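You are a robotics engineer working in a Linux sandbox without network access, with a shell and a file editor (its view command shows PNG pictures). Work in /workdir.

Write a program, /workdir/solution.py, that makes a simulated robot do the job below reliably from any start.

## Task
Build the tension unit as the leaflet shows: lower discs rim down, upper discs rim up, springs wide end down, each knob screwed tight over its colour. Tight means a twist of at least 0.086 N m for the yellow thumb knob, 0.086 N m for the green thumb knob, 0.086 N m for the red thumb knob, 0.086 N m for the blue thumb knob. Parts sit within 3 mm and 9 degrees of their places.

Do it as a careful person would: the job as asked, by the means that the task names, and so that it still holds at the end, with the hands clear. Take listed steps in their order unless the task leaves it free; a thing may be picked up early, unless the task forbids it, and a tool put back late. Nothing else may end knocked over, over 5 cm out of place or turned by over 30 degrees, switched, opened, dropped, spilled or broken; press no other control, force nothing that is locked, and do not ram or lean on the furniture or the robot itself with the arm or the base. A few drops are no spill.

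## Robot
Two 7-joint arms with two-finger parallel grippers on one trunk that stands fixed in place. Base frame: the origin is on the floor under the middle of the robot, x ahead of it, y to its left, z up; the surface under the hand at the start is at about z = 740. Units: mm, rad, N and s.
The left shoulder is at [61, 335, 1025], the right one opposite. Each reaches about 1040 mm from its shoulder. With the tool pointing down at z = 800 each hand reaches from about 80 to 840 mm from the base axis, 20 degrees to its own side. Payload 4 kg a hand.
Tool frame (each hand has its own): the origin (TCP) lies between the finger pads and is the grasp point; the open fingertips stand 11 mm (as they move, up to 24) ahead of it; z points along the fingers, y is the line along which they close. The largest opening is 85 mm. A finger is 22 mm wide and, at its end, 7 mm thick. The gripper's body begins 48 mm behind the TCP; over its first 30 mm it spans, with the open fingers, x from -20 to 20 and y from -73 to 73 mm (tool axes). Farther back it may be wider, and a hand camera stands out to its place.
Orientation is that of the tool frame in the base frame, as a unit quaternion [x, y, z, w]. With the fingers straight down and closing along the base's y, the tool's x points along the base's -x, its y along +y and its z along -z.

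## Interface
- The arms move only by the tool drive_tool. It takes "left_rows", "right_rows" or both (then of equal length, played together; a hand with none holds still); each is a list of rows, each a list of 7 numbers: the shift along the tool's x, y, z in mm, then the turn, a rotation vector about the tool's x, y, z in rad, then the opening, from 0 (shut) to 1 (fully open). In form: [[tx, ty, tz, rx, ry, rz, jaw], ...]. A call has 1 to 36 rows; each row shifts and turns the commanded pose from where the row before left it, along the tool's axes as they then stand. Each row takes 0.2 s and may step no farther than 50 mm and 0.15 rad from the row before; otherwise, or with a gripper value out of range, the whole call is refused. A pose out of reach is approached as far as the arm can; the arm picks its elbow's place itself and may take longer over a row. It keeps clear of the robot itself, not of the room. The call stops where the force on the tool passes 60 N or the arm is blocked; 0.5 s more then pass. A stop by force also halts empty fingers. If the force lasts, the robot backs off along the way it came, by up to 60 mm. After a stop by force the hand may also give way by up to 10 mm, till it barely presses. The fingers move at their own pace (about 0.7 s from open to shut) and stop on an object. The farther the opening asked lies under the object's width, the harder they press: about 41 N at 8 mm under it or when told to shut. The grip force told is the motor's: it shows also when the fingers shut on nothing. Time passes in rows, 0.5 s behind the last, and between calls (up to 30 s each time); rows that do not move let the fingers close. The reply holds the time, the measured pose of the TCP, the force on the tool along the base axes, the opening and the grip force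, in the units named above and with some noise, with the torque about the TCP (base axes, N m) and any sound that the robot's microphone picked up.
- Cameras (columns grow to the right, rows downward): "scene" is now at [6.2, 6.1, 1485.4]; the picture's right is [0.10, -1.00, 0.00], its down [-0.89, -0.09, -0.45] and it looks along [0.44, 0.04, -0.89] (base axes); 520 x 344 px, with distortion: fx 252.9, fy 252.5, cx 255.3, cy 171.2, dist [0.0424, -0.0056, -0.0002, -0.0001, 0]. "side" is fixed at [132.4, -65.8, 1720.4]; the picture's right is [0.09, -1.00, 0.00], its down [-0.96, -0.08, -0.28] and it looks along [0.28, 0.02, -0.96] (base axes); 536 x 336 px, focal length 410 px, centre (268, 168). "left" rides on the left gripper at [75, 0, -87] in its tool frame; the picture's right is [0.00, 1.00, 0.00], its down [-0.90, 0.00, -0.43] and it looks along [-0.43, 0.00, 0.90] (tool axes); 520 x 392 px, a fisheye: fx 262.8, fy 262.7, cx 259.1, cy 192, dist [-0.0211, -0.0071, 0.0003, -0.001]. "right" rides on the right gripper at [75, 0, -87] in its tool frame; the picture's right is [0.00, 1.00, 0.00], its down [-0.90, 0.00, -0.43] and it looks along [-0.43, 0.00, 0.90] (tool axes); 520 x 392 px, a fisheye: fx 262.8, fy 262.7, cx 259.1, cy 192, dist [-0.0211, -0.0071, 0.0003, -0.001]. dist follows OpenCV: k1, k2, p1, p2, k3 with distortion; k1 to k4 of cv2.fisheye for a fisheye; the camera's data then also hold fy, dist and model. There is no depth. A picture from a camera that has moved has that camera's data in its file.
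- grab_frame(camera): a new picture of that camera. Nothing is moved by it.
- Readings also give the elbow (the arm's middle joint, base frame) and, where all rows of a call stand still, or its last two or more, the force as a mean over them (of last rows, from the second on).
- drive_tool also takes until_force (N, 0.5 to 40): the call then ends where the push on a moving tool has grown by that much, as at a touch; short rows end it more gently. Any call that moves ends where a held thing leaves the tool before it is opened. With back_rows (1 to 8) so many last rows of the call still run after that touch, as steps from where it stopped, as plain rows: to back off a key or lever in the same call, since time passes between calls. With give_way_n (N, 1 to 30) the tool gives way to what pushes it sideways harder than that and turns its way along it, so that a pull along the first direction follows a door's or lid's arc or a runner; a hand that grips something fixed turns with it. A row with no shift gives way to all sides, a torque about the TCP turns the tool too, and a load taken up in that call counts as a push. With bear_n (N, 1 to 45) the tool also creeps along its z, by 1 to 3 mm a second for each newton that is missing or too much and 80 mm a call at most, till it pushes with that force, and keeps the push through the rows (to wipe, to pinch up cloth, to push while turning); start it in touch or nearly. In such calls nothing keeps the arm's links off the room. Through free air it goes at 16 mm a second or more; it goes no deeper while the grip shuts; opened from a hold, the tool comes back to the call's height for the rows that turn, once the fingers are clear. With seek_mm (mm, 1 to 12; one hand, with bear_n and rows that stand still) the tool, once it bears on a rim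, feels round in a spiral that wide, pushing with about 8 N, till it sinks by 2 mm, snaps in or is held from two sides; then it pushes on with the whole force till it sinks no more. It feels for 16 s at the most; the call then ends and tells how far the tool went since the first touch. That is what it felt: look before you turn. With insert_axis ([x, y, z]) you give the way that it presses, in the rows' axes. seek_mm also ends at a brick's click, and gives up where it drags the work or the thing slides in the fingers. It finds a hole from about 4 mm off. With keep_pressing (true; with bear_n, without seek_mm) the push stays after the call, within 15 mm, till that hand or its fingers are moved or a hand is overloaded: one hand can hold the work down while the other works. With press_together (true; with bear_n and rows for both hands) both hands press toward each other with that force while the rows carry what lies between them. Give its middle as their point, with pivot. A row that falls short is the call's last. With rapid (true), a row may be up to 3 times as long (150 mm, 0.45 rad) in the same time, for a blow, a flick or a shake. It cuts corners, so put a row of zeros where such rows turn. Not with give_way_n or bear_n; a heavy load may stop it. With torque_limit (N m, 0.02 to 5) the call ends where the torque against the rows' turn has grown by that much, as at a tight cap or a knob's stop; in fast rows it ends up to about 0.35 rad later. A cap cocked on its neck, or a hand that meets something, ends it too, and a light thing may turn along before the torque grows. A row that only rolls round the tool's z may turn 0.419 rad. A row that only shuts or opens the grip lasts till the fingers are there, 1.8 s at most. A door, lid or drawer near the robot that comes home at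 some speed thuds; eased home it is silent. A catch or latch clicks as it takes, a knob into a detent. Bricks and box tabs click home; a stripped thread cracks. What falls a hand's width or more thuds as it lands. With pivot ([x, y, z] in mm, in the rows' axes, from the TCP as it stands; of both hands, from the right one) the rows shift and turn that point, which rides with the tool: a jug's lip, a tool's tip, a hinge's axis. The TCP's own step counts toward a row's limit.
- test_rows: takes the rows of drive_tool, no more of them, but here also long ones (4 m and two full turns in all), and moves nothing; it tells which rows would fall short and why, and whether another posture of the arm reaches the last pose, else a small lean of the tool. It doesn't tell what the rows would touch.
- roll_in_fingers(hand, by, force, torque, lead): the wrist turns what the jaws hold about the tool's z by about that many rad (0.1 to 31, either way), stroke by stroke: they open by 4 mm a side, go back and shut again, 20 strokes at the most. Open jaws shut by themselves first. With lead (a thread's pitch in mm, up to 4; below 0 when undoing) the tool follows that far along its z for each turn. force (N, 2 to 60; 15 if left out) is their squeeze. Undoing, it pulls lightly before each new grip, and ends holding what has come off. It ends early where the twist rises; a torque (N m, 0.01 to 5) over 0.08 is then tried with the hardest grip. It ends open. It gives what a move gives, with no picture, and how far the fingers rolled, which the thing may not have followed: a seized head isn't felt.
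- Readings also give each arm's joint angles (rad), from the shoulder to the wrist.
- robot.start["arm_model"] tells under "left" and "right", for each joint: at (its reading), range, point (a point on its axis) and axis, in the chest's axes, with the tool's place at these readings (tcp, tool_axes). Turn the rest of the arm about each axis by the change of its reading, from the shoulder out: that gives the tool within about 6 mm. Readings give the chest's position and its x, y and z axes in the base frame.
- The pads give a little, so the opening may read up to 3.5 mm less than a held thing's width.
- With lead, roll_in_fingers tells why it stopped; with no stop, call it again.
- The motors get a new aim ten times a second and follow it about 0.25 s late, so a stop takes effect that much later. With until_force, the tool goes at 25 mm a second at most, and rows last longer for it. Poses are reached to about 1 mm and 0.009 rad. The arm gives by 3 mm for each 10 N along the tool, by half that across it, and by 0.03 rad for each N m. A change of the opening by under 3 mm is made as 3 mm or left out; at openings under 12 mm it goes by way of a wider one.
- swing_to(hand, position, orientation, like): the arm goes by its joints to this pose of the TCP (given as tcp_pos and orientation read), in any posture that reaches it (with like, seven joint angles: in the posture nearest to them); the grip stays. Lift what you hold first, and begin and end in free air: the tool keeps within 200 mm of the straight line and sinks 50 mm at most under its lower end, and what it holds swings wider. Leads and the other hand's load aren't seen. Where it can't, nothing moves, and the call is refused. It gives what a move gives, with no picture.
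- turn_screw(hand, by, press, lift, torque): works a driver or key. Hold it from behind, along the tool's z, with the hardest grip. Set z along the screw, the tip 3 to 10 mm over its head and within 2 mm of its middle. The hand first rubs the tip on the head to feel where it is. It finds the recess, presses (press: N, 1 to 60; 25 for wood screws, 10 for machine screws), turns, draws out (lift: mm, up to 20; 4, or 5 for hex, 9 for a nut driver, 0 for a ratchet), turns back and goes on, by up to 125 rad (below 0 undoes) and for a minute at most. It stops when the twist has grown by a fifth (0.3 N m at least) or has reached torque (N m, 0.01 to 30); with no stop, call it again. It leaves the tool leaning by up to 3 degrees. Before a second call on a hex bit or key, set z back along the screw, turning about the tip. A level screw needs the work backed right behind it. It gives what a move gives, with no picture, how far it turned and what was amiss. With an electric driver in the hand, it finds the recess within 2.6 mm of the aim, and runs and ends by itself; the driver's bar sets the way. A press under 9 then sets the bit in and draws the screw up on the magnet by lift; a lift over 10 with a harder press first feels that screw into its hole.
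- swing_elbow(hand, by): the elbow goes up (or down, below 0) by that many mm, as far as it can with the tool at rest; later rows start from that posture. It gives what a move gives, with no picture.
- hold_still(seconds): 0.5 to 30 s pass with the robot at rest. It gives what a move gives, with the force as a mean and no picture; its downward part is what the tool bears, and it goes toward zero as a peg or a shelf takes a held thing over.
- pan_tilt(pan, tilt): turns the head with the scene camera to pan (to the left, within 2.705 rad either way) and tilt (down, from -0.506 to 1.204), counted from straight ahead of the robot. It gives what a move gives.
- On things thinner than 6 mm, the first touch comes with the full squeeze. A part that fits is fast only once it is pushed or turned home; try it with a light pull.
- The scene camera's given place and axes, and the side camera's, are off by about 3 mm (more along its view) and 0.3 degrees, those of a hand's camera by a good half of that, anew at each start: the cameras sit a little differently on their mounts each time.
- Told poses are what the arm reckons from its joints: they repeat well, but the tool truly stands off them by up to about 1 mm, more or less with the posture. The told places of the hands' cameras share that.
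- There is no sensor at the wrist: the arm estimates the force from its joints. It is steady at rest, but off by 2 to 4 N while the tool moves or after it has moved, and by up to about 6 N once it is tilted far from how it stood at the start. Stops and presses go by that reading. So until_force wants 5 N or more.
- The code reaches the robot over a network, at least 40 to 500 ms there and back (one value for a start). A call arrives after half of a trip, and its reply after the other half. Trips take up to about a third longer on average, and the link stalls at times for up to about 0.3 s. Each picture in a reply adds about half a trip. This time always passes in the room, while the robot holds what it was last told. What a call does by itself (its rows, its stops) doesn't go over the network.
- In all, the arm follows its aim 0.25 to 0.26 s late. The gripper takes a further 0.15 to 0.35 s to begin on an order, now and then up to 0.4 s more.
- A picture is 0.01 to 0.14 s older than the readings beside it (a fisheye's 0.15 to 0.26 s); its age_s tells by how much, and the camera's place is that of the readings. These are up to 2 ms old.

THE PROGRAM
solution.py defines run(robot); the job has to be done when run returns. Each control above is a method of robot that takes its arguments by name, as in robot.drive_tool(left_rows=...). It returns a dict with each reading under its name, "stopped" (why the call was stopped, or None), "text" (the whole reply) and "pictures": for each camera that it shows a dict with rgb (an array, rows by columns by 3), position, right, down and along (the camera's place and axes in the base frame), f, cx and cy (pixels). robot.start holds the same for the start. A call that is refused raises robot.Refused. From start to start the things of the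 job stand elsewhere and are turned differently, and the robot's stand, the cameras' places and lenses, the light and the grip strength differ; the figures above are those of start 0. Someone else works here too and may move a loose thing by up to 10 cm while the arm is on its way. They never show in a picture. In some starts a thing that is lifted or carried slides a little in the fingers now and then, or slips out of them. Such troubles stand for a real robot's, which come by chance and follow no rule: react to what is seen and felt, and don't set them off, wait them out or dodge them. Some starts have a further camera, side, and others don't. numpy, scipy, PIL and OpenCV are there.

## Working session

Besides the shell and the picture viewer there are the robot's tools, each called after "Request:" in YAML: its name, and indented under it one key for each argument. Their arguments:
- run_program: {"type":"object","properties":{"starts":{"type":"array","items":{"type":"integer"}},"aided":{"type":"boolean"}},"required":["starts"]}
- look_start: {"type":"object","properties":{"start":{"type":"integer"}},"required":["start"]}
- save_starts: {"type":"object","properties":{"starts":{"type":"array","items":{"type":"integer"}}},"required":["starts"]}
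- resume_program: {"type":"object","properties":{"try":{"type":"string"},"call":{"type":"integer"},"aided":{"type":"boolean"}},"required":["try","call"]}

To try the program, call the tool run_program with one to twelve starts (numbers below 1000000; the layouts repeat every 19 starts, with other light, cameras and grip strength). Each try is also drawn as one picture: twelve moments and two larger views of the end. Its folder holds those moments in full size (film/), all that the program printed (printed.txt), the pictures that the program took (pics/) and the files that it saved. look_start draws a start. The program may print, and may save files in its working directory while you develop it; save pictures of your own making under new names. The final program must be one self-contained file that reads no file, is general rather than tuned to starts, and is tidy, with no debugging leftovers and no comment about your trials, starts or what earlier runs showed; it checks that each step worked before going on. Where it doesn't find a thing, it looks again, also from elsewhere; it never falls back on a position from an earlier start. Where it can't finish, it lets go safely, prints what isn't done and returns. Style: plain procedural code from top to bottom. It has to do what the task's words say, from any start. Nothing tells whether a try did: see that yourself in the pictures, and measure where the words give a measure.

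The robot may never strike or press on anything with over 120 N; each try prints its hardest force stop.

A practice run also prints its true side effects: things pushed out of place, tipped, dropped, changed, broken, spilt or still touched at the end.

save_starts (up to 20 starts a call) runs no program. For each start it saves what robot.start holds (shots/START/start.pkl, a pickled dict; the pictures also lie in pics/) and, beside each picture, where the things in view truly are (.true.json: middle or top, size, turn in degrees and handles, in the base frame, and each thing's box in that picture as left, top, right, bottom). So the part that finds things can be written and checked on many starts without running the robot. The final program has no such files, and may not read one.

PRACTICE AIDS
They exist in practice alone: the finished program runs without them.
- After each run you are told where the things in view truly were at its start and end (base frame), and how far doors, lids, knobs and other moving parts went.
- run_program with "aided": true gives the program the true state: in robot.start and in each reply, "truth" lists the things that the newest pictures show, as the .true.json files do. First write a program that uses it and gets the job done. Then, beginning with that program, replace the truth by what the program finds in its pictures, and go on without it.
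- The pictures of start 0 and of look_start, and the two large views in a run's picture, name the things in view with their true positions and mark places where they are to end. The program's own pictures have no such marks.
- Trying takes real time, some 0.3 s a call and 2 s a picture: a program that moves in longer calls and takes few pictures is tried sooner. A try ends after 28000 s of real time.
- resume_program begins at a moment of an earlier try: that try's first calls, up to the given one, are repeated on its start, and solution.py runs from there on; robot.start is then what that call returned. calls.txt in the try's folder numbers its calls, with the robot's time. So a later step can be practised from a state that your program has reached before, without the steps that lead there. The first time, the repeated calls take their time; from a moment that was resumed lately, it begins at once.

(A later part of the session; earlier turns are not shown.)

Request:
run_program:
  starts: [0]
  aided: true

```text
start 0: the program ran to its end; ended at 51 s after 41 calls; force stops 0; side effects: none; picture: runs/003_start0/film.png
truly, at the start (base frame, mm): eyelet bar middle [335.0, 173.0, 750.0], turned -81.0 degrees; tension disc middle [406.0, 208.0, 758.0], turned 78.0 degrees; tension disc middle [416.0, 257.0, 761.0], turned 78.0 degrees; tension spring middle [392.0, -196.0, 757.0], turned -87.0 degrees; tension disc middle [457.0, 198.0, 758.0], turned 78.0 degrees; tension disc middle [467.0, 246.0, 761.0], turned 78.0 degrees; tension spring middle [444.0, -194.0, 757.0], turned -87.0 degrees; tension disc middle [508.0, 187.0, 758.0], turned 78.0 degrees; tension disc middle [518.0, 236.0, 761.0], turned 78.0 degrees; tension spring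 middle [496.0, -191.0, 757.0], turned -87.0 degrees; tension disc middle [559.0, 177.0, 758.0], turned 78.0 degrees; tension disc middle [569.0, 226.0, 761.0], turned 78.0 degrees; tension spring middle [548.0, -189.0, 757.0], turned -87.0 degrees; yellow thumb knob middle [498.0, -241.0, 757.0], turned -87.0 degrees; green thumb knob middle [440.0, -83.0, 749.0], turned -175.0 degrees; red thumb knob middle [595.0, -21.0, 749.0], turned -179.0 degrees
truly, at the end (base frame, mm): eyelet bar middle [335.0, 173.0, 750.0], turned -81.0 degrees; tension disc middle [406.0, 208.0, 758.0], turned 78.0 degrees; tension disc middle [416.0, 257.0, 761.0], turned 78.0 degrees; tension spring middle [392.0, -196.0, 757.0], turned -87.0 degrees; tension disc middle [457.0, 198.0, 758.0], turned 78.0 degrees; tension disc middle [467.0, 246.0, 761.0], turned 78.0 degrees; tension spring middle [444.0, -194.0, 757.0], turned -87.0 degrees; tension disc middle [508.0, 187.0, 758.0], turned 78.0 degrees; tension disc middle [518.0, 236.0, 761.0], turned 78.0 degrees; tension spring middle [496.0, -191.0, 757.0], turned -87.0 degrees; tension disc middle [559.0, 177.0, 758.0], turned 78.0 degrees; tension disc middle [569.0, 226.0, 761.0], turned 78.0 degrees; tension spring middle [548.0, -189.0, 757.0], turned -87.0 degrees; yellow thumb knob middle [498.0, -241.0, 757.0], turned -87.0 degrees; green thumb knob middle [440.0, -83.0, 749.0], turned -175.0 degrees; red thumb knob middle [595.0, -21.0, 749.0], turned -179.0 degrees
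0, 1.3] op 85.1
move left [545 -50 825] -> [544.9 -51.9 824.1] err [-0.1 -1.9 -0.9] [0.0041 0.0009 0.0059] None t 13.3 [] F [0.2, 1.0, -0.6] op 85.1
move left [545  30 825] -> [544.   30.1 825.7] err [-1.   0.1  0.7] [-0.007   0.0009  0.0015] None t 14.6 [] F [1.0, 0.7, 0.7] op 85.1
move left [545 110 825] -> [545.9 110.6 824.3] err [ 0.9  0.6 -0.7] [-0.0023  0.0009 -0.0052] None t 16.0 [] F [-1.1, 0.3, 2.1] op 85.1
move left [500   0 900] -> [5.006e+02 4.000e-01 8.994e+02] err [ 0.6  0.4 -0.6] [ 0.004  0.    -0.002] None t 19.9 [] F [2.1, -1.1, 0.5] op 85.1
move left [540   0 850] -> [5.400e+02 4.000e-01 8.496e+02] err [ 0.   0.4 -0.4] [ 0.006  0.002 -0.002] None t 21.1 [] F [0.4, -0.1, 0.1] op 85.1
move left [520   0 830] -> [ 5.201e+02 -3.000e-01  8.307e+02] err [ 0.1 -0.3  0.7] [-0.0079 -0.0007  0.0086] None t 22.7 [] F [0.8, 1.2, 0.3] op 85.1
move left [400 173 830] -> [400.6 173.1 830.5] err [0.6 0.1 0.5] [ 0.004 -0.004 -0.002] None t 25.4 [] F [1.2, 0.2, 0.8] op 85.1
move left [350 173 790] -> [349.1 171.8 790.4] err [-0.9 -1.2  0.4] [ 0.004  0.    -0.002] None t 26.5 [] F [1.7, 0.6, -0.4] op 85.1
move left [350 173 790] -> [350.2 173.5 790. ] err [0.2 0.5 0. ] [-0.0053  0.1562 -0.0034] None t 29.5 [] F [1.0, 1.6, 0.5] op 85.1
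move left [430 230 800] -> [430.5 229.8 801. ] err [ 0.5 -0.2  1. ] [ 0.004 -0.002  0.004] None t 32.2 [] F [1.4, -0.1, 1.9] op 85.1
move left [430 230 790] -> [429.6 230.1 790.1] err [-0.4  0.1  0.1] [-0.0005 -0.0011  0.0019] None t 35.8 [] F [1.1, 0.1, -0.1] op 85.1
move left [430 230 950] -> [429.9 229.6 950.1] err [-0.1 -0.4  0.1] [-0.002 -0.004 -0.002] None t 37.8 [] F [1.3, -0.5, -0.5] op 85.1
move left [ 400  400 1000] -> [ 399.5  400.6 1000.3] err [-0.5  0.6  0.3] [ 0.     0.002 -0.002] None t 39.5 [] F [2.5, -0.1, 0.5] op 85.1
move right [ 470 -215  900] -> [ 469.8 -214.5  900.2] err [-0.2  0.5  0.2] [-0.004  0.002  0.   ] None t 41.4 [] F [-0.8, -3.9, -1.0] op 85.1
move right [ 470 -215  800] -> [ 470.  -216.4  799.9] err [ 0.  -1.4 -0.1] [ 0.    -0.002  0.   ] None t 43.4 [] F [-1.0, -1.9, 0.2] op 85.1
move right [ 440 -215  795] -> [ 439.8 -214.5  794.7] err [-0.2  0.5 -0.3] [0.0073 0.0028 0.0039] None t 45.6 [] F [0.1, -1.3, -0.1] op 85.1
move right [ 440 -215  950] -> [ 439.6 -214.   950.6] err [-0.4  1.   0.6] [-0.004  0.002 -0.008] None t 48.5 [] F [0.6, -0.6, 0.8] op 85.1
move right [ 400 -420 1050] -> [ 401.1 -419.7 1049.3] err [ 1.1  0.3 -0.7] [-0.002  0.     0.004] None t 51.1 [] F [1.2, -1.0, 0.1] op 85.1
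```

```bash
cd /workdir; ls runs/003_start0 runs/003_start0/*/ | head -70; cut -c1-260 runs/003_start0/printed.txt | head -40; head -5 runs/003_start0/calls.txt
python3 -c "
import pickle,cv2,numpy as np
S=pickle.load(open('runs/003_start0/shots.pkl','rb'))
def g(ids,name,k=1.7):
    ims=[cv2.resize(S[i]['pic']['rgb'][::-1,::-1,::-1],None,fx=k,fy=k,interpolation=cv2.INTER_CUBIC) for i in ids]
    cv2.imwrite(name,np.vstack([np.hstack(ims[i:i+2]) for i in range(0,len(ims),2)]))
g([0,1,2,3],'v/a.png');g([4,5,6,7],'v/b.png');g([8,9,10,11],'v/c.png');g([12,13,14,15],'v/d.png')
"
```

```text
runs/003_start0:
calls.txt
film
film.png
pics
printed.txt
shots.pkl
solution.py

runs/003_start0/film/:
00_0s.png
01_5s.png
02_11s.png
03_20s.png
04_25s.png
05_32s.png
06_32s.png
07_38s.png
08_43s.png
09_49s.png
10_51s.png
11_51s.png

runs/003_start0/pics/:
000_left.json
000_left.png
000_right.json
000_right.png
000_scene.json
000_scene.png
000_side.json
000_side.png
003_left.json
003_left.png
006_left.json
006_left.png
008_left.json
008_left.png
010_left.json
010_left.png
013_left.json
013_left.png
015_left.json
015_left.png
017_left.json
017_left.png
019_left.json
019_left.png
023_left.json
023_left.png
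025_left.json
025_left.png
029_left.json
029_left.png
031_left.json
031_left.png
034_left.json
034_left.png
036_left.json
036_left.png
043_right.json
043_right.png
045_right.json
045_right.png
049_scene.json
049_scene.png
[{'name': 'eyelet bar', 'centre': [335.0, 173.0, 750.0], 'size': [190.0, 12.0, 20.0], 'yaw': -81.0, 'tilt': 0, 'foot_top_z': [740.0, 760.0]}, {'name': 'tension disc', 'centre': [406.0, 208.0, 758.0], 'size': [25.0, 24.0, 5.0], 'yaw': 78.0, 'tilt': 180, 'foot_t
move right [ 400 -420 1050] -> [ 400.6 -420.  1049.9] err [ 0.6  0.  -0.1] [ 0.    -0.002  0.   ] None t 2.2 [] F [-0.9, -1.3, 1.1] op 85.1
move left [560 110 900] -> [560.4 109.3 899.7] err [ 0.4 -0.7 -0.3] [-0.0007  0.0001  0.0019] None t 4.9 [] F [-0.4, 0.4, 2.0] op 85.1
move left [560  30 900] -> [558.9  30.5 900. ] err [-1.1  0.5  0. ] [0.003  0.0001 0.0033] None t 6.2 [] F [0.1, 1.7, 1.1] op 85.1
move left [560 -50 900] -> [560.5 -49.7 900.3] err [0.5 0.3 0.3] [-0.003  -0.0017 -0.0033] None t 8.3 [] F [0.1, 1.7, -0.5] op 85.1
move left [ 560 -120  900] -> [ 559.3 -119.8  900.1] err [-0.7  0.2  0.1] [-0.003   0.0009 -0.0033] None t 9.8 [] F [0.2, 0.6, 1.2] op 85.1
t: 9.8
left_tcp_pos: [559.3, -119.8, 900.1]
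left_orientation: [0.001, 0.931, -0.002, 0.366]
left_wrist_force: [0.2, 0.6, 1.2]
left_ft_torque: [0.09, 0.05, -0.07]
left_opening: 85.1
left_grip_force: 0.0
left_joint angles: [0.81, 0.798, -0.325, 1.489, 1.272, 0.881, 1.271]
left_elbow: [271.1, 117.0, 1320.0]
right_tcp_pos: [400.4, -419.9, 1050.1]
right_orientation: [0.0, 1.0, 0.0, 0.001]
right_wrist_force: [0.1, -0.2, 0.3]
right_ft_torque: [-0.06, -0.03, 0.03]
right_opening: 85.1
right_grip_force: 0.2
right_joint angles: [-1.26, 0.651, -1.696, 1.696, 0.646, 1.545, 2.655]
right_elbow: [124.1, -572.0, 1362.9]
left joints allow a turn about the tool's z of: [1.745, -5.934]
chest position: [-0.2, -0.1, 1024.7]
chest axes: [[1.0, -0.0001, 0.0], [0.0001, 1.0, 0.0], [0.0, 0.0, 1.0]]
head pan, tilt: [0.098, 1.108]
move left [ 545 -120  825] -> [ 545.2 -119.7  825.6] err [0.2 0.3 0.6] [ 0.0033 -0.0017 -0.003 ] None t 11.2 [] F [0.3, 2.0, 1.3] op 85.1
move left [545 -50 825] -> [544.9 -51.9 824.1] err [-0.1 -1.9 -0.9] [0.0041 0.0009 0.0059] None t 13.3 [] F [0.2, 1.0, -0.6] op 85.1
move left [545  30 825] -> [544.   30.1 825.7] err [-1.   0.1  0.7] [-0.007   0.0009  0.0015] None t 14.6 [] F [1.0, 0.7, 0.7] op 85.1
move left [545 110 825] -> [545.9 110.6 824.3] err [ 0.9  0.6 -0.7] [-0.0023  0.0009 -0.0052] None t 16.0 [] F [-1.1, 0.3, 2.1] op 85.1
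move left [500   0 900] -> [5.006e+02 4.000e-01 8.994e+02] err [ 0.6  0.4 -0.6] [ 0.004  0.    -0.002] None t 19.9 [] F [2.1, -1.1, 0.5] op 85.1
move left [540   0 850] -> [5.400e+02 4.000e-01 8.496e+02] err [ 0.   0.4 -0.4] [ 0.006  0.002 -0.002] None t 21.1 [] F [0.4, -0.1, 0.1] op 85.1
move left [520   0 830] -> [ 5.201e+02 -3.000e-01  8.307e+02] err [ 0.1 -0.3  0.7] [-0.0079 -0.0007  0.0086] None t 22.7 [] F [0.8, 1.2, 0.3] op 85.1
move left [400 173 830] -> [400.6 173.1 830.5] err [0.6 0.1 0.5] [ 0.004 -0.004 -0.002] None t 25.4 [] F [1.2, 0.2, 0.8] op 85.1
move left [350 173 790] -> [349.1 171.8 790.4] err [-0.9 -1.2  0.4] [ 0.004  0.    -0.002] None t 26.5 [] F [1.7, 0.6, -0.4] op 85.1
move left [350 173 790] -> [350.2 173.5 790. ] err [0.2 0.5 0. ] [-0.0053  0.1562 -0.0034] None t 29.5 [] F [1.0, 1.6, 0.5] op 85.1
move left [430 230 800] -> [430.5 229.8 801. ] err [ 0.5 -0.2  1. ] [ 0.004 -0.002  0.004] None t 32.2 [] F [1.4, -0.1, 1.9] op 85.1
move left [430 230 790] -> [429.6 230.1 790.1] err [-0.4  0.1  0.1] [-0.0005 -0.0011  0.0019] None t 35.8 [] F [1.1, 0.1, -0.1] op 85.1
move left [430 230 950] -> [429.9 229.6 950.1] err [-0.1 -0.4  0.1] [-0.002 -0.004 -0.002] None t 37.8 [] F [1.3, -0.5, -0.5] op 85.1
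1 2.2 s drive_tool
2 4.9 s drive_tool
3 5.0 s grab_frame
4 6.2 s drive_tool
5 6.4 s grab_frame
```

View /workdir/v/a.png

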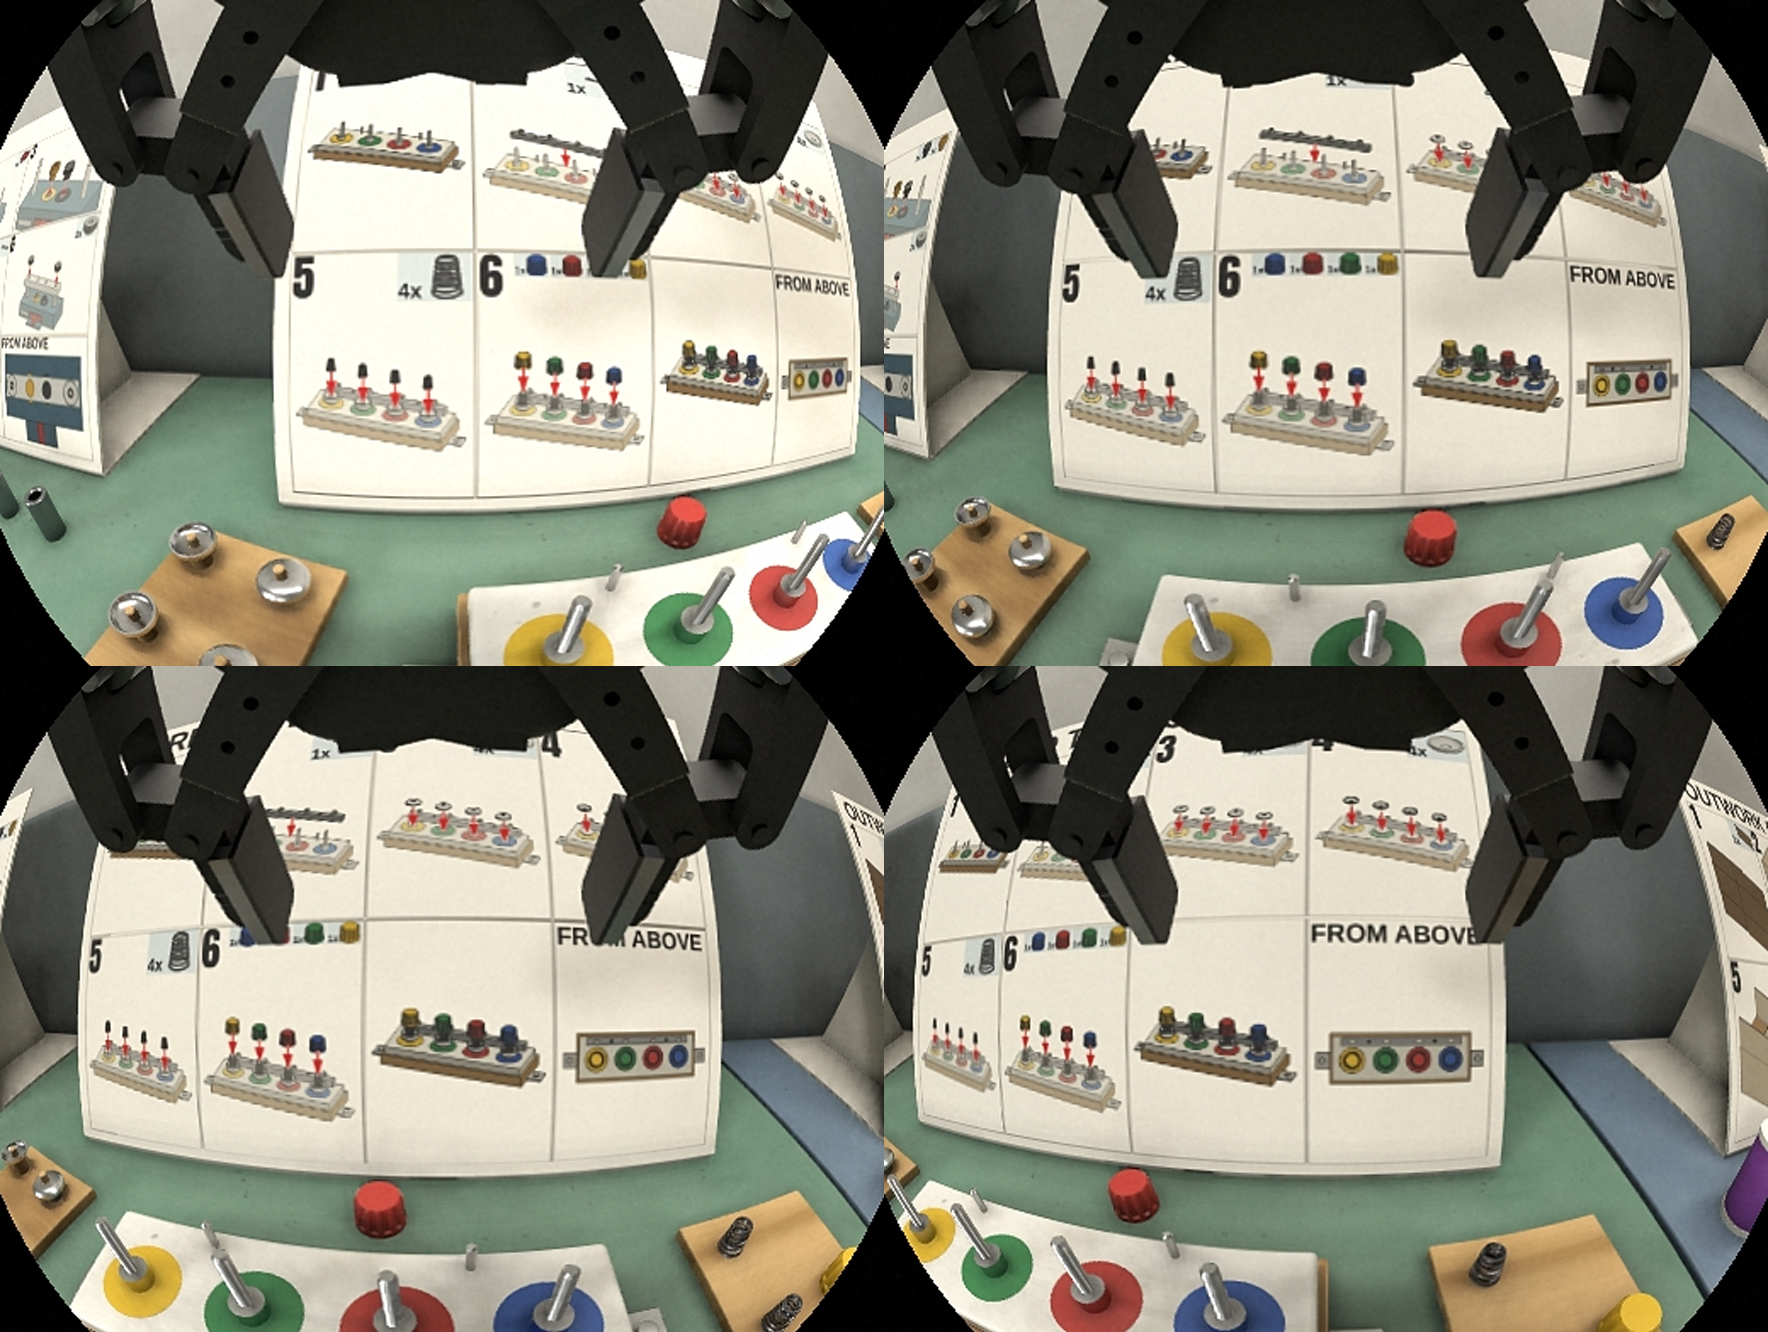

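View /workdir/v/c.png

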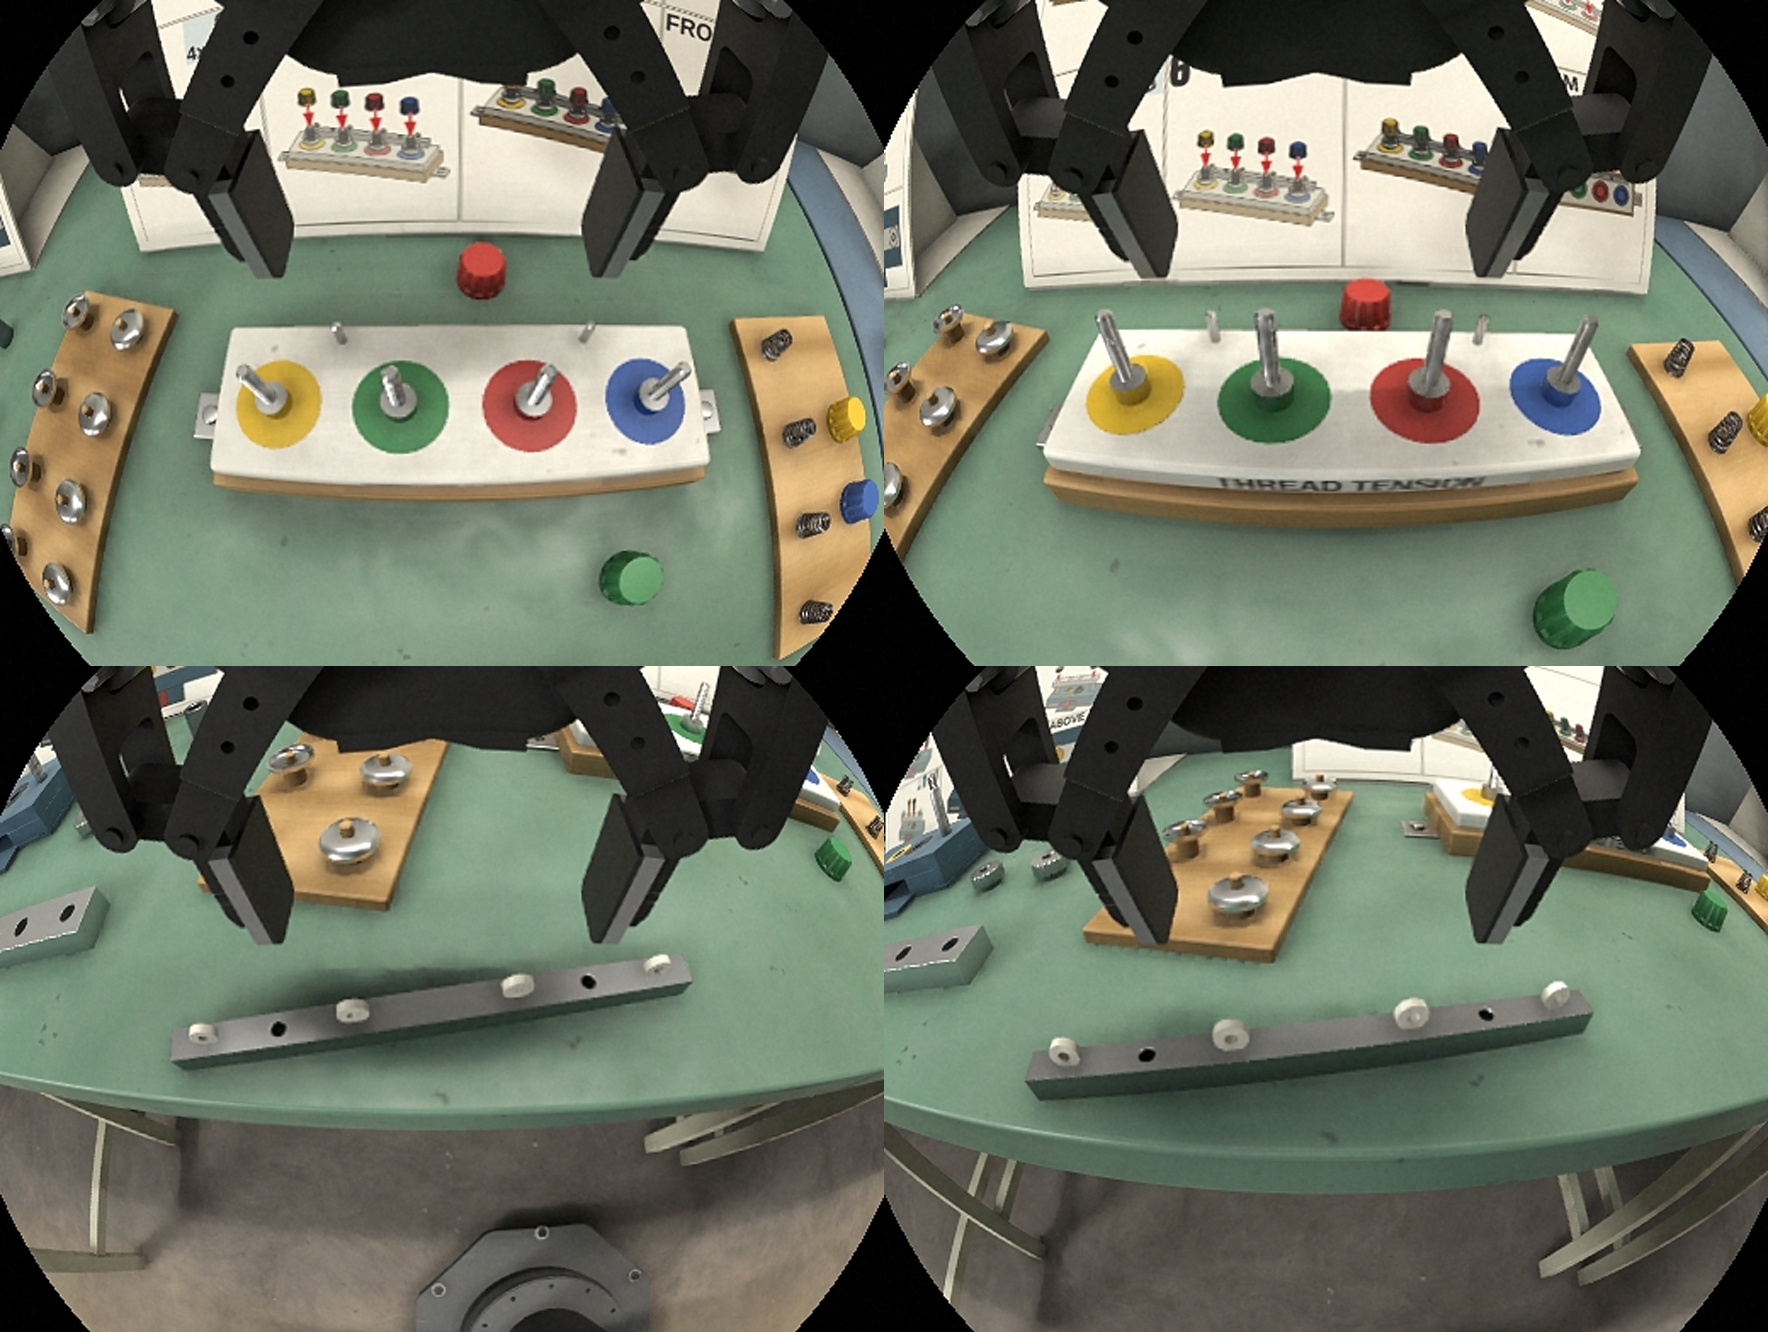

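View /workdir/v/d.png

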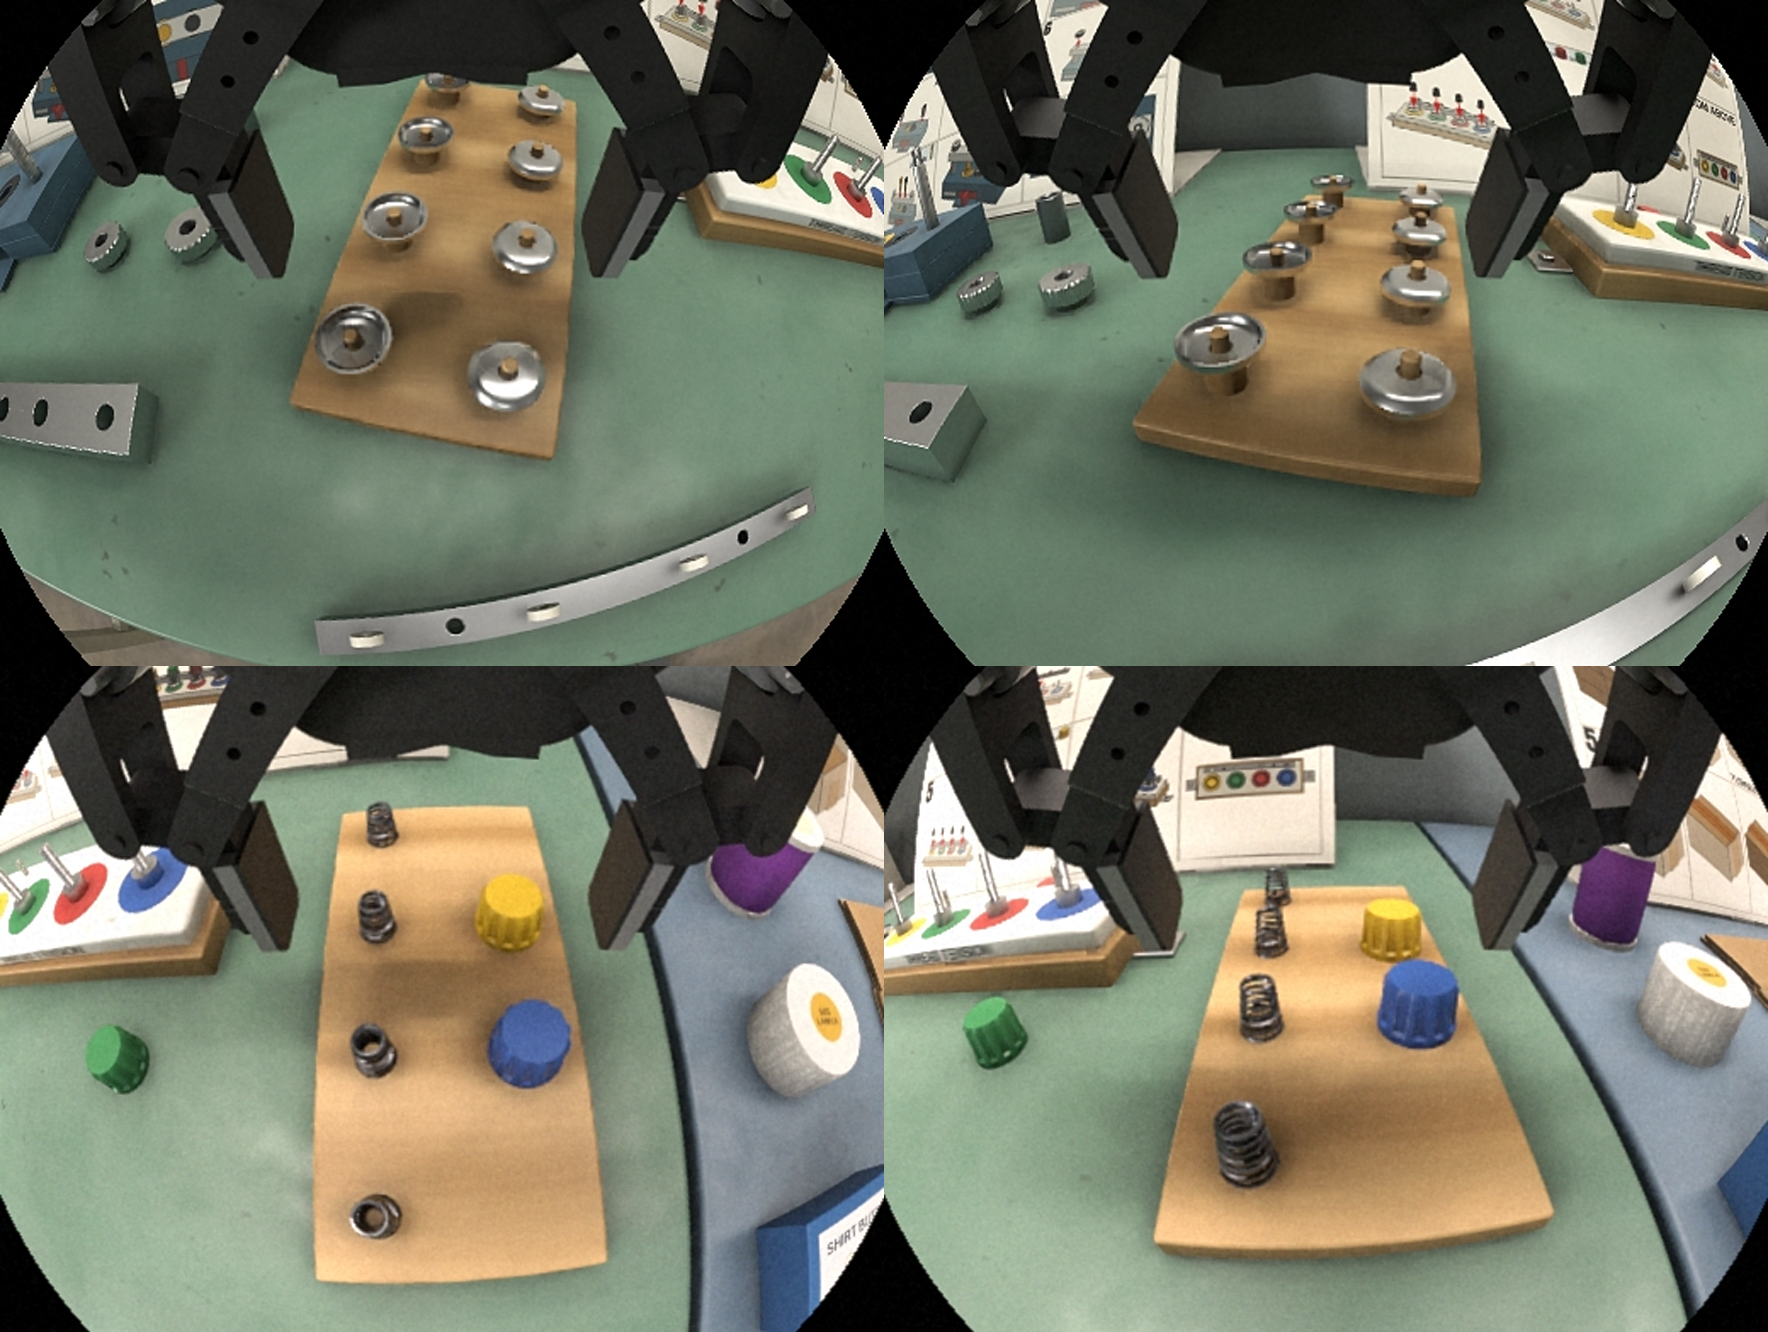

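```bash
cd /workdir; cat > dev/camt.py <<'E'
import numpy as np, cv2, pickle
from scipy.spatial.transform import Rotation as Rot
def axes(p): 
    M=np.array([p['right'],p['down'],p['along']],float); u,_,vt=np.linalg.svd(M); return u@vt
def project(p,P):
    Q=(np.asarray(P,float)-p['position'])@axes(p).T
    d=np.array(p.get('dist',np.zeros(5)))
    if p.get('model')=='fisheye':
        r=np.hypot(Q[...,0],Q[...,1])+1e-9; t=np.arctan2(r,Q[...,2]); t2=t*t
        s=t*(1+t2*(d[0]+t2*(d[1]+t2*(d[2]+t2*d[3]))))/r
        x,y=Q[...,0]*s,Q[...,1]*s
    else:
        a,b=Q[...,0]/Q[...,2],Q[...,1]/Q[...,2]; r2=a*a+b*b
        k=1+r2*(d[0]+r2*(d[1]+r2*d[4]))
        x=a*k+2*d[2]*a*b+d[3]*(r2+2*a*a); y=b*k+d[2]*(r2+2*b*b)+2*d[3]*a*b
    return np.stack([p['cx']+p['f']*x,p['cy']+p.get('fy',p['f'])*y],-1)
def ray(p,uv):
    uv=np.asarray(uv,float); x=(uv[...,0]-p['cx'])/p['f']; y=(uv[...,1]-p['cy'])/p.get('fy',p['f'])
    d=p['dist']; r=np.hypot(x,y)+1e-12; t=r.copy()
    for _ in range(8):
        t2=t*t; t=r/(1+t2*(d[0]+t2*(d[1]+t2*(d[2]+t2*d[3]))))
    return np.stack([np.sin(t)*x/r,np.sin(t)*y/r,np.cos(t)],-1)@axes(p)
def tri(obs):
    A=np.zeros((3,3));b=np.zeros(3)
    for p,uv in obs:
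        d=ray(p,uv);M=np.eye(3)-np.outer(d,d);A+=M;b+=M@p['position']
    X=np.linalg.solve(A,b)
    return X,[np.round(project(p,X)-uv,1) for p,uv in obs]
def ortho(p,c,z,half,res=0.25):
    xs=np.arange(half[0],-half[0]-1e-6,-res)+c[0]; ys=np.arange(half[1],-half[1]-1e-6,-res)+c[1]
    X,Y=np.meshgrid(xs,ys,indexing='ij')
    uv=project(p,np.stack([X,Y,np.full_like(X,z)],-1)).astype(np.float32)
    return cv2.remap(np.ascontiguousarray(p['rgb'][...,::-1]),uv[...,0],uv[...,1],cv2.INTER_CUBIC)
def vert(p,c,half,zr,res=0.1):
    "vertical plane through c facing the camera"
    d=np.array(c[:2],float)-p['position'][:2]; d/=np.linalg.norm(d); e=np.array([d[1],-d[0]])
    s=np.arange(-half,half+1e-6,res); z=np.arange(zr[1],zr[0]-1e-6,-res)
    Z,Sx=np.meshgrid(z,s,indexing='ij')
    uv=project(p,np.stack([c[0]+Sx*e[0],c[1]+Sx*e[1],Z],-1)).astype(np.float32)
    return cv2.remap(np.ascontiguousarray(p['rgb'][...,::-1]),uv[...,0],uv[...,1],cv2.INTER_CUBIC)
E
python3 -c "
import pickle,numpy as np
from scipy.spatial.transform import Rotation as Rot
np.set_printoptions(suppress=True,precision=3,linewidth=200)
for s in range(19):
    st=pickle.load(open(f'shots/{s}/start.pkl','rb'))
    for h in ('left','right'):
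        p=st['pictures'][h]; R=Rot.from_quat(st[h+'_orientation']).as_matrix()
        print(s,h,R.T@(p['position']-st[h+'_tcp_pos']),R.T@p['along'],p['f'],p['fy'],p['cx'],p['cy'],p['dist'],p['rgb'].shape, end=' ')
        if h=='left': print(); 
    p=st['pictures']['scene']; print(p['f'],p['position'],p['model'])
" | cut -c1-200
```

```text
0 left [ 74.1  -0.5 -87.2] [-0.43  -0.001  0.903] 262.8 262.7 259.1 192.0 [-0.021 -0.007  0.    -0.001] (392, 520, 3) 
0 right [ 75.127   0.    -86.55 ] [-0.43  -0.001  0.903] 262.8 262.7 259.1 192.0 [-0.021 -0.007  0.    -0.001] (392, 520, 3) 252.9 [   6.2    6.1 1485.4] radial
1 left [ 74.7  -0.9 -87.5] [-0.431  0.002  0.902] 262.8 262.7 259.1 192.0 [-0.021 -0.007  0.    -0.001] (392, 520, 3) 
1 right [ 75.4     0.272 -86.   ] [-0.432  0.001  0.902] 262.8 262.7 259.1 192.0 [-0.021 -0.007  0.    -0.001] (392, 520, 3) 211.5 [  12.6    7.9 1492. ] radial
2 left [ 75.4  -0.9 -87.5] [-0.431  0.001  0.902] 262.8 262.7 259.1 192.0 [-0.021 -0.007  0.    -0.001] (392, 520, 3) 
2 right [ 75.054   0.05  -86.701] [-0.43   0.002  0.903] 262.8 262.7 259.1 192.0 [-0.021 -0.007  0.    -0.001] (392, 520, 3) 264.3 [  10.3   21.3 1492.6] radial
3 left [ 76.001  -0.248 -87.2  ] [-0.432  0.002  0.902] 262.8 262.7 259.1 192.0 [-0.021 -0.007  0.    -0.001] (392, 520, 3) 
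3 right [ 75.1   0.5 -86.3] [-0.431  0.001  0.902] 262.8 262.7 259.1 192.0 [-0.021 -0.007  0.    -0.001] (392, 520, 3) 242.7 [  12.4   26.7 1497.1] radial
4 left [ 75.9   0.1 -87.3] [-0.428  0.001  0.904] 262.8 262.7 259.1 192.0 [-0.021 -0.007  0.    -0.001] (392, 520, 3) 
4 right [ 75.    0.5 -86.6] [-0.429  0.001  0.903] 262.8 262.7 259.1 192.0 [-0.021 -0.007  0.    -0.001] (392, 520, 3) 226.6 [   7.    25.4 1490.8] radial
5 left [ 76.001  -0.174 -87.101] [-0.431  0.     0.902] 262.8 262.7 259.1 192.0 [-0.021 -0.007  0.    -0.001] (392, 520, 3) 
5 right [ 74.755  -0.027 -86.7  ] [-0.43   0.001  0.903] 262.8 262.7 259.1 192.0 [-0.021 -0.007  0.    -0.001] (392, 520, 3) 214.5 [  -1.3   30.1 1485.3] radial
6 left [ 75.726  -0.048 -87.252] [-0.429 -0.001  0.903] 262.8 262.7 259.1 192.0 [-0.021 -0.007  0.    -0.001] (392, 520, 3) 
6 right [ 75.1   0.2 -86.5] [-0.43  -0.     0.903] 262.8 262.7 259.1 192.0 [-0.021 -0.007  0.    -0.001] (392, 520, 3) 234.5 [  -0.5   44.  1493.8] radial
7 left [ 76.2   0.2 -87.6] [-0.431 -0.001  0.902] 262.8 262.7 259.1 192.0 [-0.021 -0.007  0.    -0.001] (392, 520, 3) 
7 right [ 74.627  -0.2   -86.449] [-0.431  0.001  0.902] 262.8 262.7 259.1 192.0 [-0.021 -0.007  0.    -0.001] (392, 520, 3) 245.7 [  14.5    6.1 1493.9] radial
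8 left [ 75.4  -0.9 -87.1] [-0.43   0.001  0.903] 262.8 262.7 259.1 192.0 [-0.021 -0.007  0.    -0.001] (392, 520, 3) 
8 right [ 75.174   0.474 -86.849] [-0.429 -0.     0.903] 262.8 262.7 259.1 192.0 [-0.021 -0.007  0.    -0.001] (392, 520, 3) 226.0 [  16.7   34.9 1507.8] radial
9 left [ 75.4   0.6 -87.2] [-0.431  0.     0.902] 262.8 262.7 259.1 192.0 [-0.021 -0.007  0.    -0.001] (392, 520, 3) 
9 right [ 74.828  -0.25  -86.65 ] [-0.431 -0.     0.902] 262.8 262.7 259.1 192.0 [-0.021 -0.007  0.    -0.001] (392, 520, 3) 222.5 [   4.8   16.8 1485.6] radial
10 left [ 75.6  -0.5 -87. ] [-0.432  0.002  0.902] 262.8 262.7 259.1 192.0 [-0.021 -0.007  0.    -0.001] (392, 520, 3) 
10 right [ 75.3   0.3 -86.6] [-0.431  0.002  0.902] 262.8 262.7 259.1 192.0 [-0.021 -0.007  0.    -0.001] (392, 520, 3) 203.7 [   0.6   26.9 1485.5] radial
11 left [ 76.2  -0.5 -87.2] [-0.43   0.002  0.903] 262.8 262.7 259.1 192.0 [-0.021 -0.007  0.    -0.001] (392, 520, 3) 
11 right [ 74.827   0.3   -86.35 ] [-0.43   0.002  0.903] 262.8 262.7 259.1 192.0 [-0.021 -0.007  0.    -0.001] (392, 520, 3) 228.6 [   5.1    9.8 1484.8] radial
12 left [ 75.476   0.749 -87.249] [-0.432  0.001  0.902] 262.8 262.7 259.1 192.0 [-0.021 -0.007  0.    -0.001] (392, 520, 3) 
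12 right [ 74.701  -0.174 -86.4  ] [-0.431  0.001  0.902] 262.8 262.7 259.1 192.0 [-0.021 -0.007  0.    -0.001] (392, 520, 3) 225.1 [  13.     7.2 1492.3] radial
13 left [ 75.7    -1.075 -87.298] [-0.429  0.001  0.903] 262.8 262.7 259.1 192.0 [-0.021 -0.007  0.    -0.001] (392, 520, 3) 
13 right [ 75.201   0.35  -86.5  ] [-0.429  0.001  0.903] 262.8 262.7 259.1 192.0 [-0.021 -0.007  0.    -0.001] (392, 520, 3) 193.9 [   6.7   33.9 1494.6] radial
14 left [ 75.101  -0.55  -87.4  ] [-0.431  0.     0.903] 262.8 262.7 259.1 192.0 [-0.021 -0.007  0.    -0.001] (392, 520, 3) 
14 right [ 75.2    0.25 -86.6 ] [-0.431  0.     0.902] 262.8 262.7 259.1 192.0 [-0.021 -0.007  0.    -0.001] (392, 520, 3) 209.9 [   6.6   15.4 1487.2] radial
15 left [ 75.826   0.248 -87.152] [-0.43  -0.002  0.903] 262.8 262.7 259.1 192.0 [-0.021 -0.007  0.    -0.001] (392, 520, 3) 
15 right [ 74.9   0.  -86.6] [-0.43  -0.001  0.903] 262.8 262.7 259.1 192.0 [-0.021 -0.007  0.    -0.001] (392, 520, 3) 230.8 [  10.7   20.8 1492.7] radial
16 left [ 74.3   0.  -87.5] [-0.429  0.001  0.903] 262.8 262.7 259.1 192.0 [-0.021 -0.007  0.    -0.001] (392, 520, 3) 
16 right [ 75.473  -0.373 -86.549] [-0.431  0.002  0.903] 262.8 262.7 259.1 192.0 [-0.021 -0.007  0.    -0.001] (392, 520, 3) 209.7 [   6.3   25.9 1490.3] radial
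17 left [ 75.074   0.726 -87.052] [-0.432  0.001  0.902] 262.8 262.7 259.1 192.0 [-0.021 -0.007  0.    -0.001] (392, 520, 3) 
17 right [ 74.854  -0.25  -86.6  ] [-0.43   0.     0.903] 262.8 262.7 259.1 192.0 [-0.021 -0.007  0.    -0.001] (392, 520, 3) 211.5 [  11.    18.6 1492.5] radial
18 left [ 74.399  -0.349 -87.2  ] [-0.429  0.001  0.903] 262.8 262.7 259.1 192.0 [-0.021 -0.007  0.    -0.001] (392, 520, 3) 
18 right [ 75.427  -0.324 -86.451] [-0.43   0.002  0.903] 262.8 262.7 259.1 192.0 [-0.021 -0.007  0.    -0.001] (392, 520, 3) 216.3 [   8.7   24.4 1492. ] radial
```

```bash
cd /workdir; python3 -c "
import cv2, numpy as np
rows=[]
for h in ('left','right'):
    ims=[]
    for s in range(0,8):
        im=cv2.imread(f'shots/{s}/pics/000_{h}.png')
        c=im[215:392,100:200]
        c=cv2.resize(c,None,fx=2.2,fy=2.2,interpolation=cv2.INTER_CUBIC)
        c=(255*(c/255.)**0.6).astype(np.uint8)
        cv2.line(c,(0,int((229-215)*2.2)),(400,int((229-215)*2.2)),(0,0,255),1)
        cv2.line(c,(int(77*2.2),0),(int(77*2.2),400),(0,0,255),1)
        ims.append(c)
    rows.append(np.hstack(ims))
cv2.imwrite('v/a.png',np.vstack(rows))
import sys; sys.path.insert(0,'dev')
from camt import *
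S=pickle.load(open('runs/003_start0/shots.pkl','rb'))
ims=[cv2.resize(S[i]['pic']['rgb'][90:260,110:440,::-1],None,fx=5,fy=5,interpolation=cv2.INTER_CUBIC) for i in (8,9)]
cv2.imwrite('v/b.png',np.vstack(ims))
"
```

```text
(no output)
```

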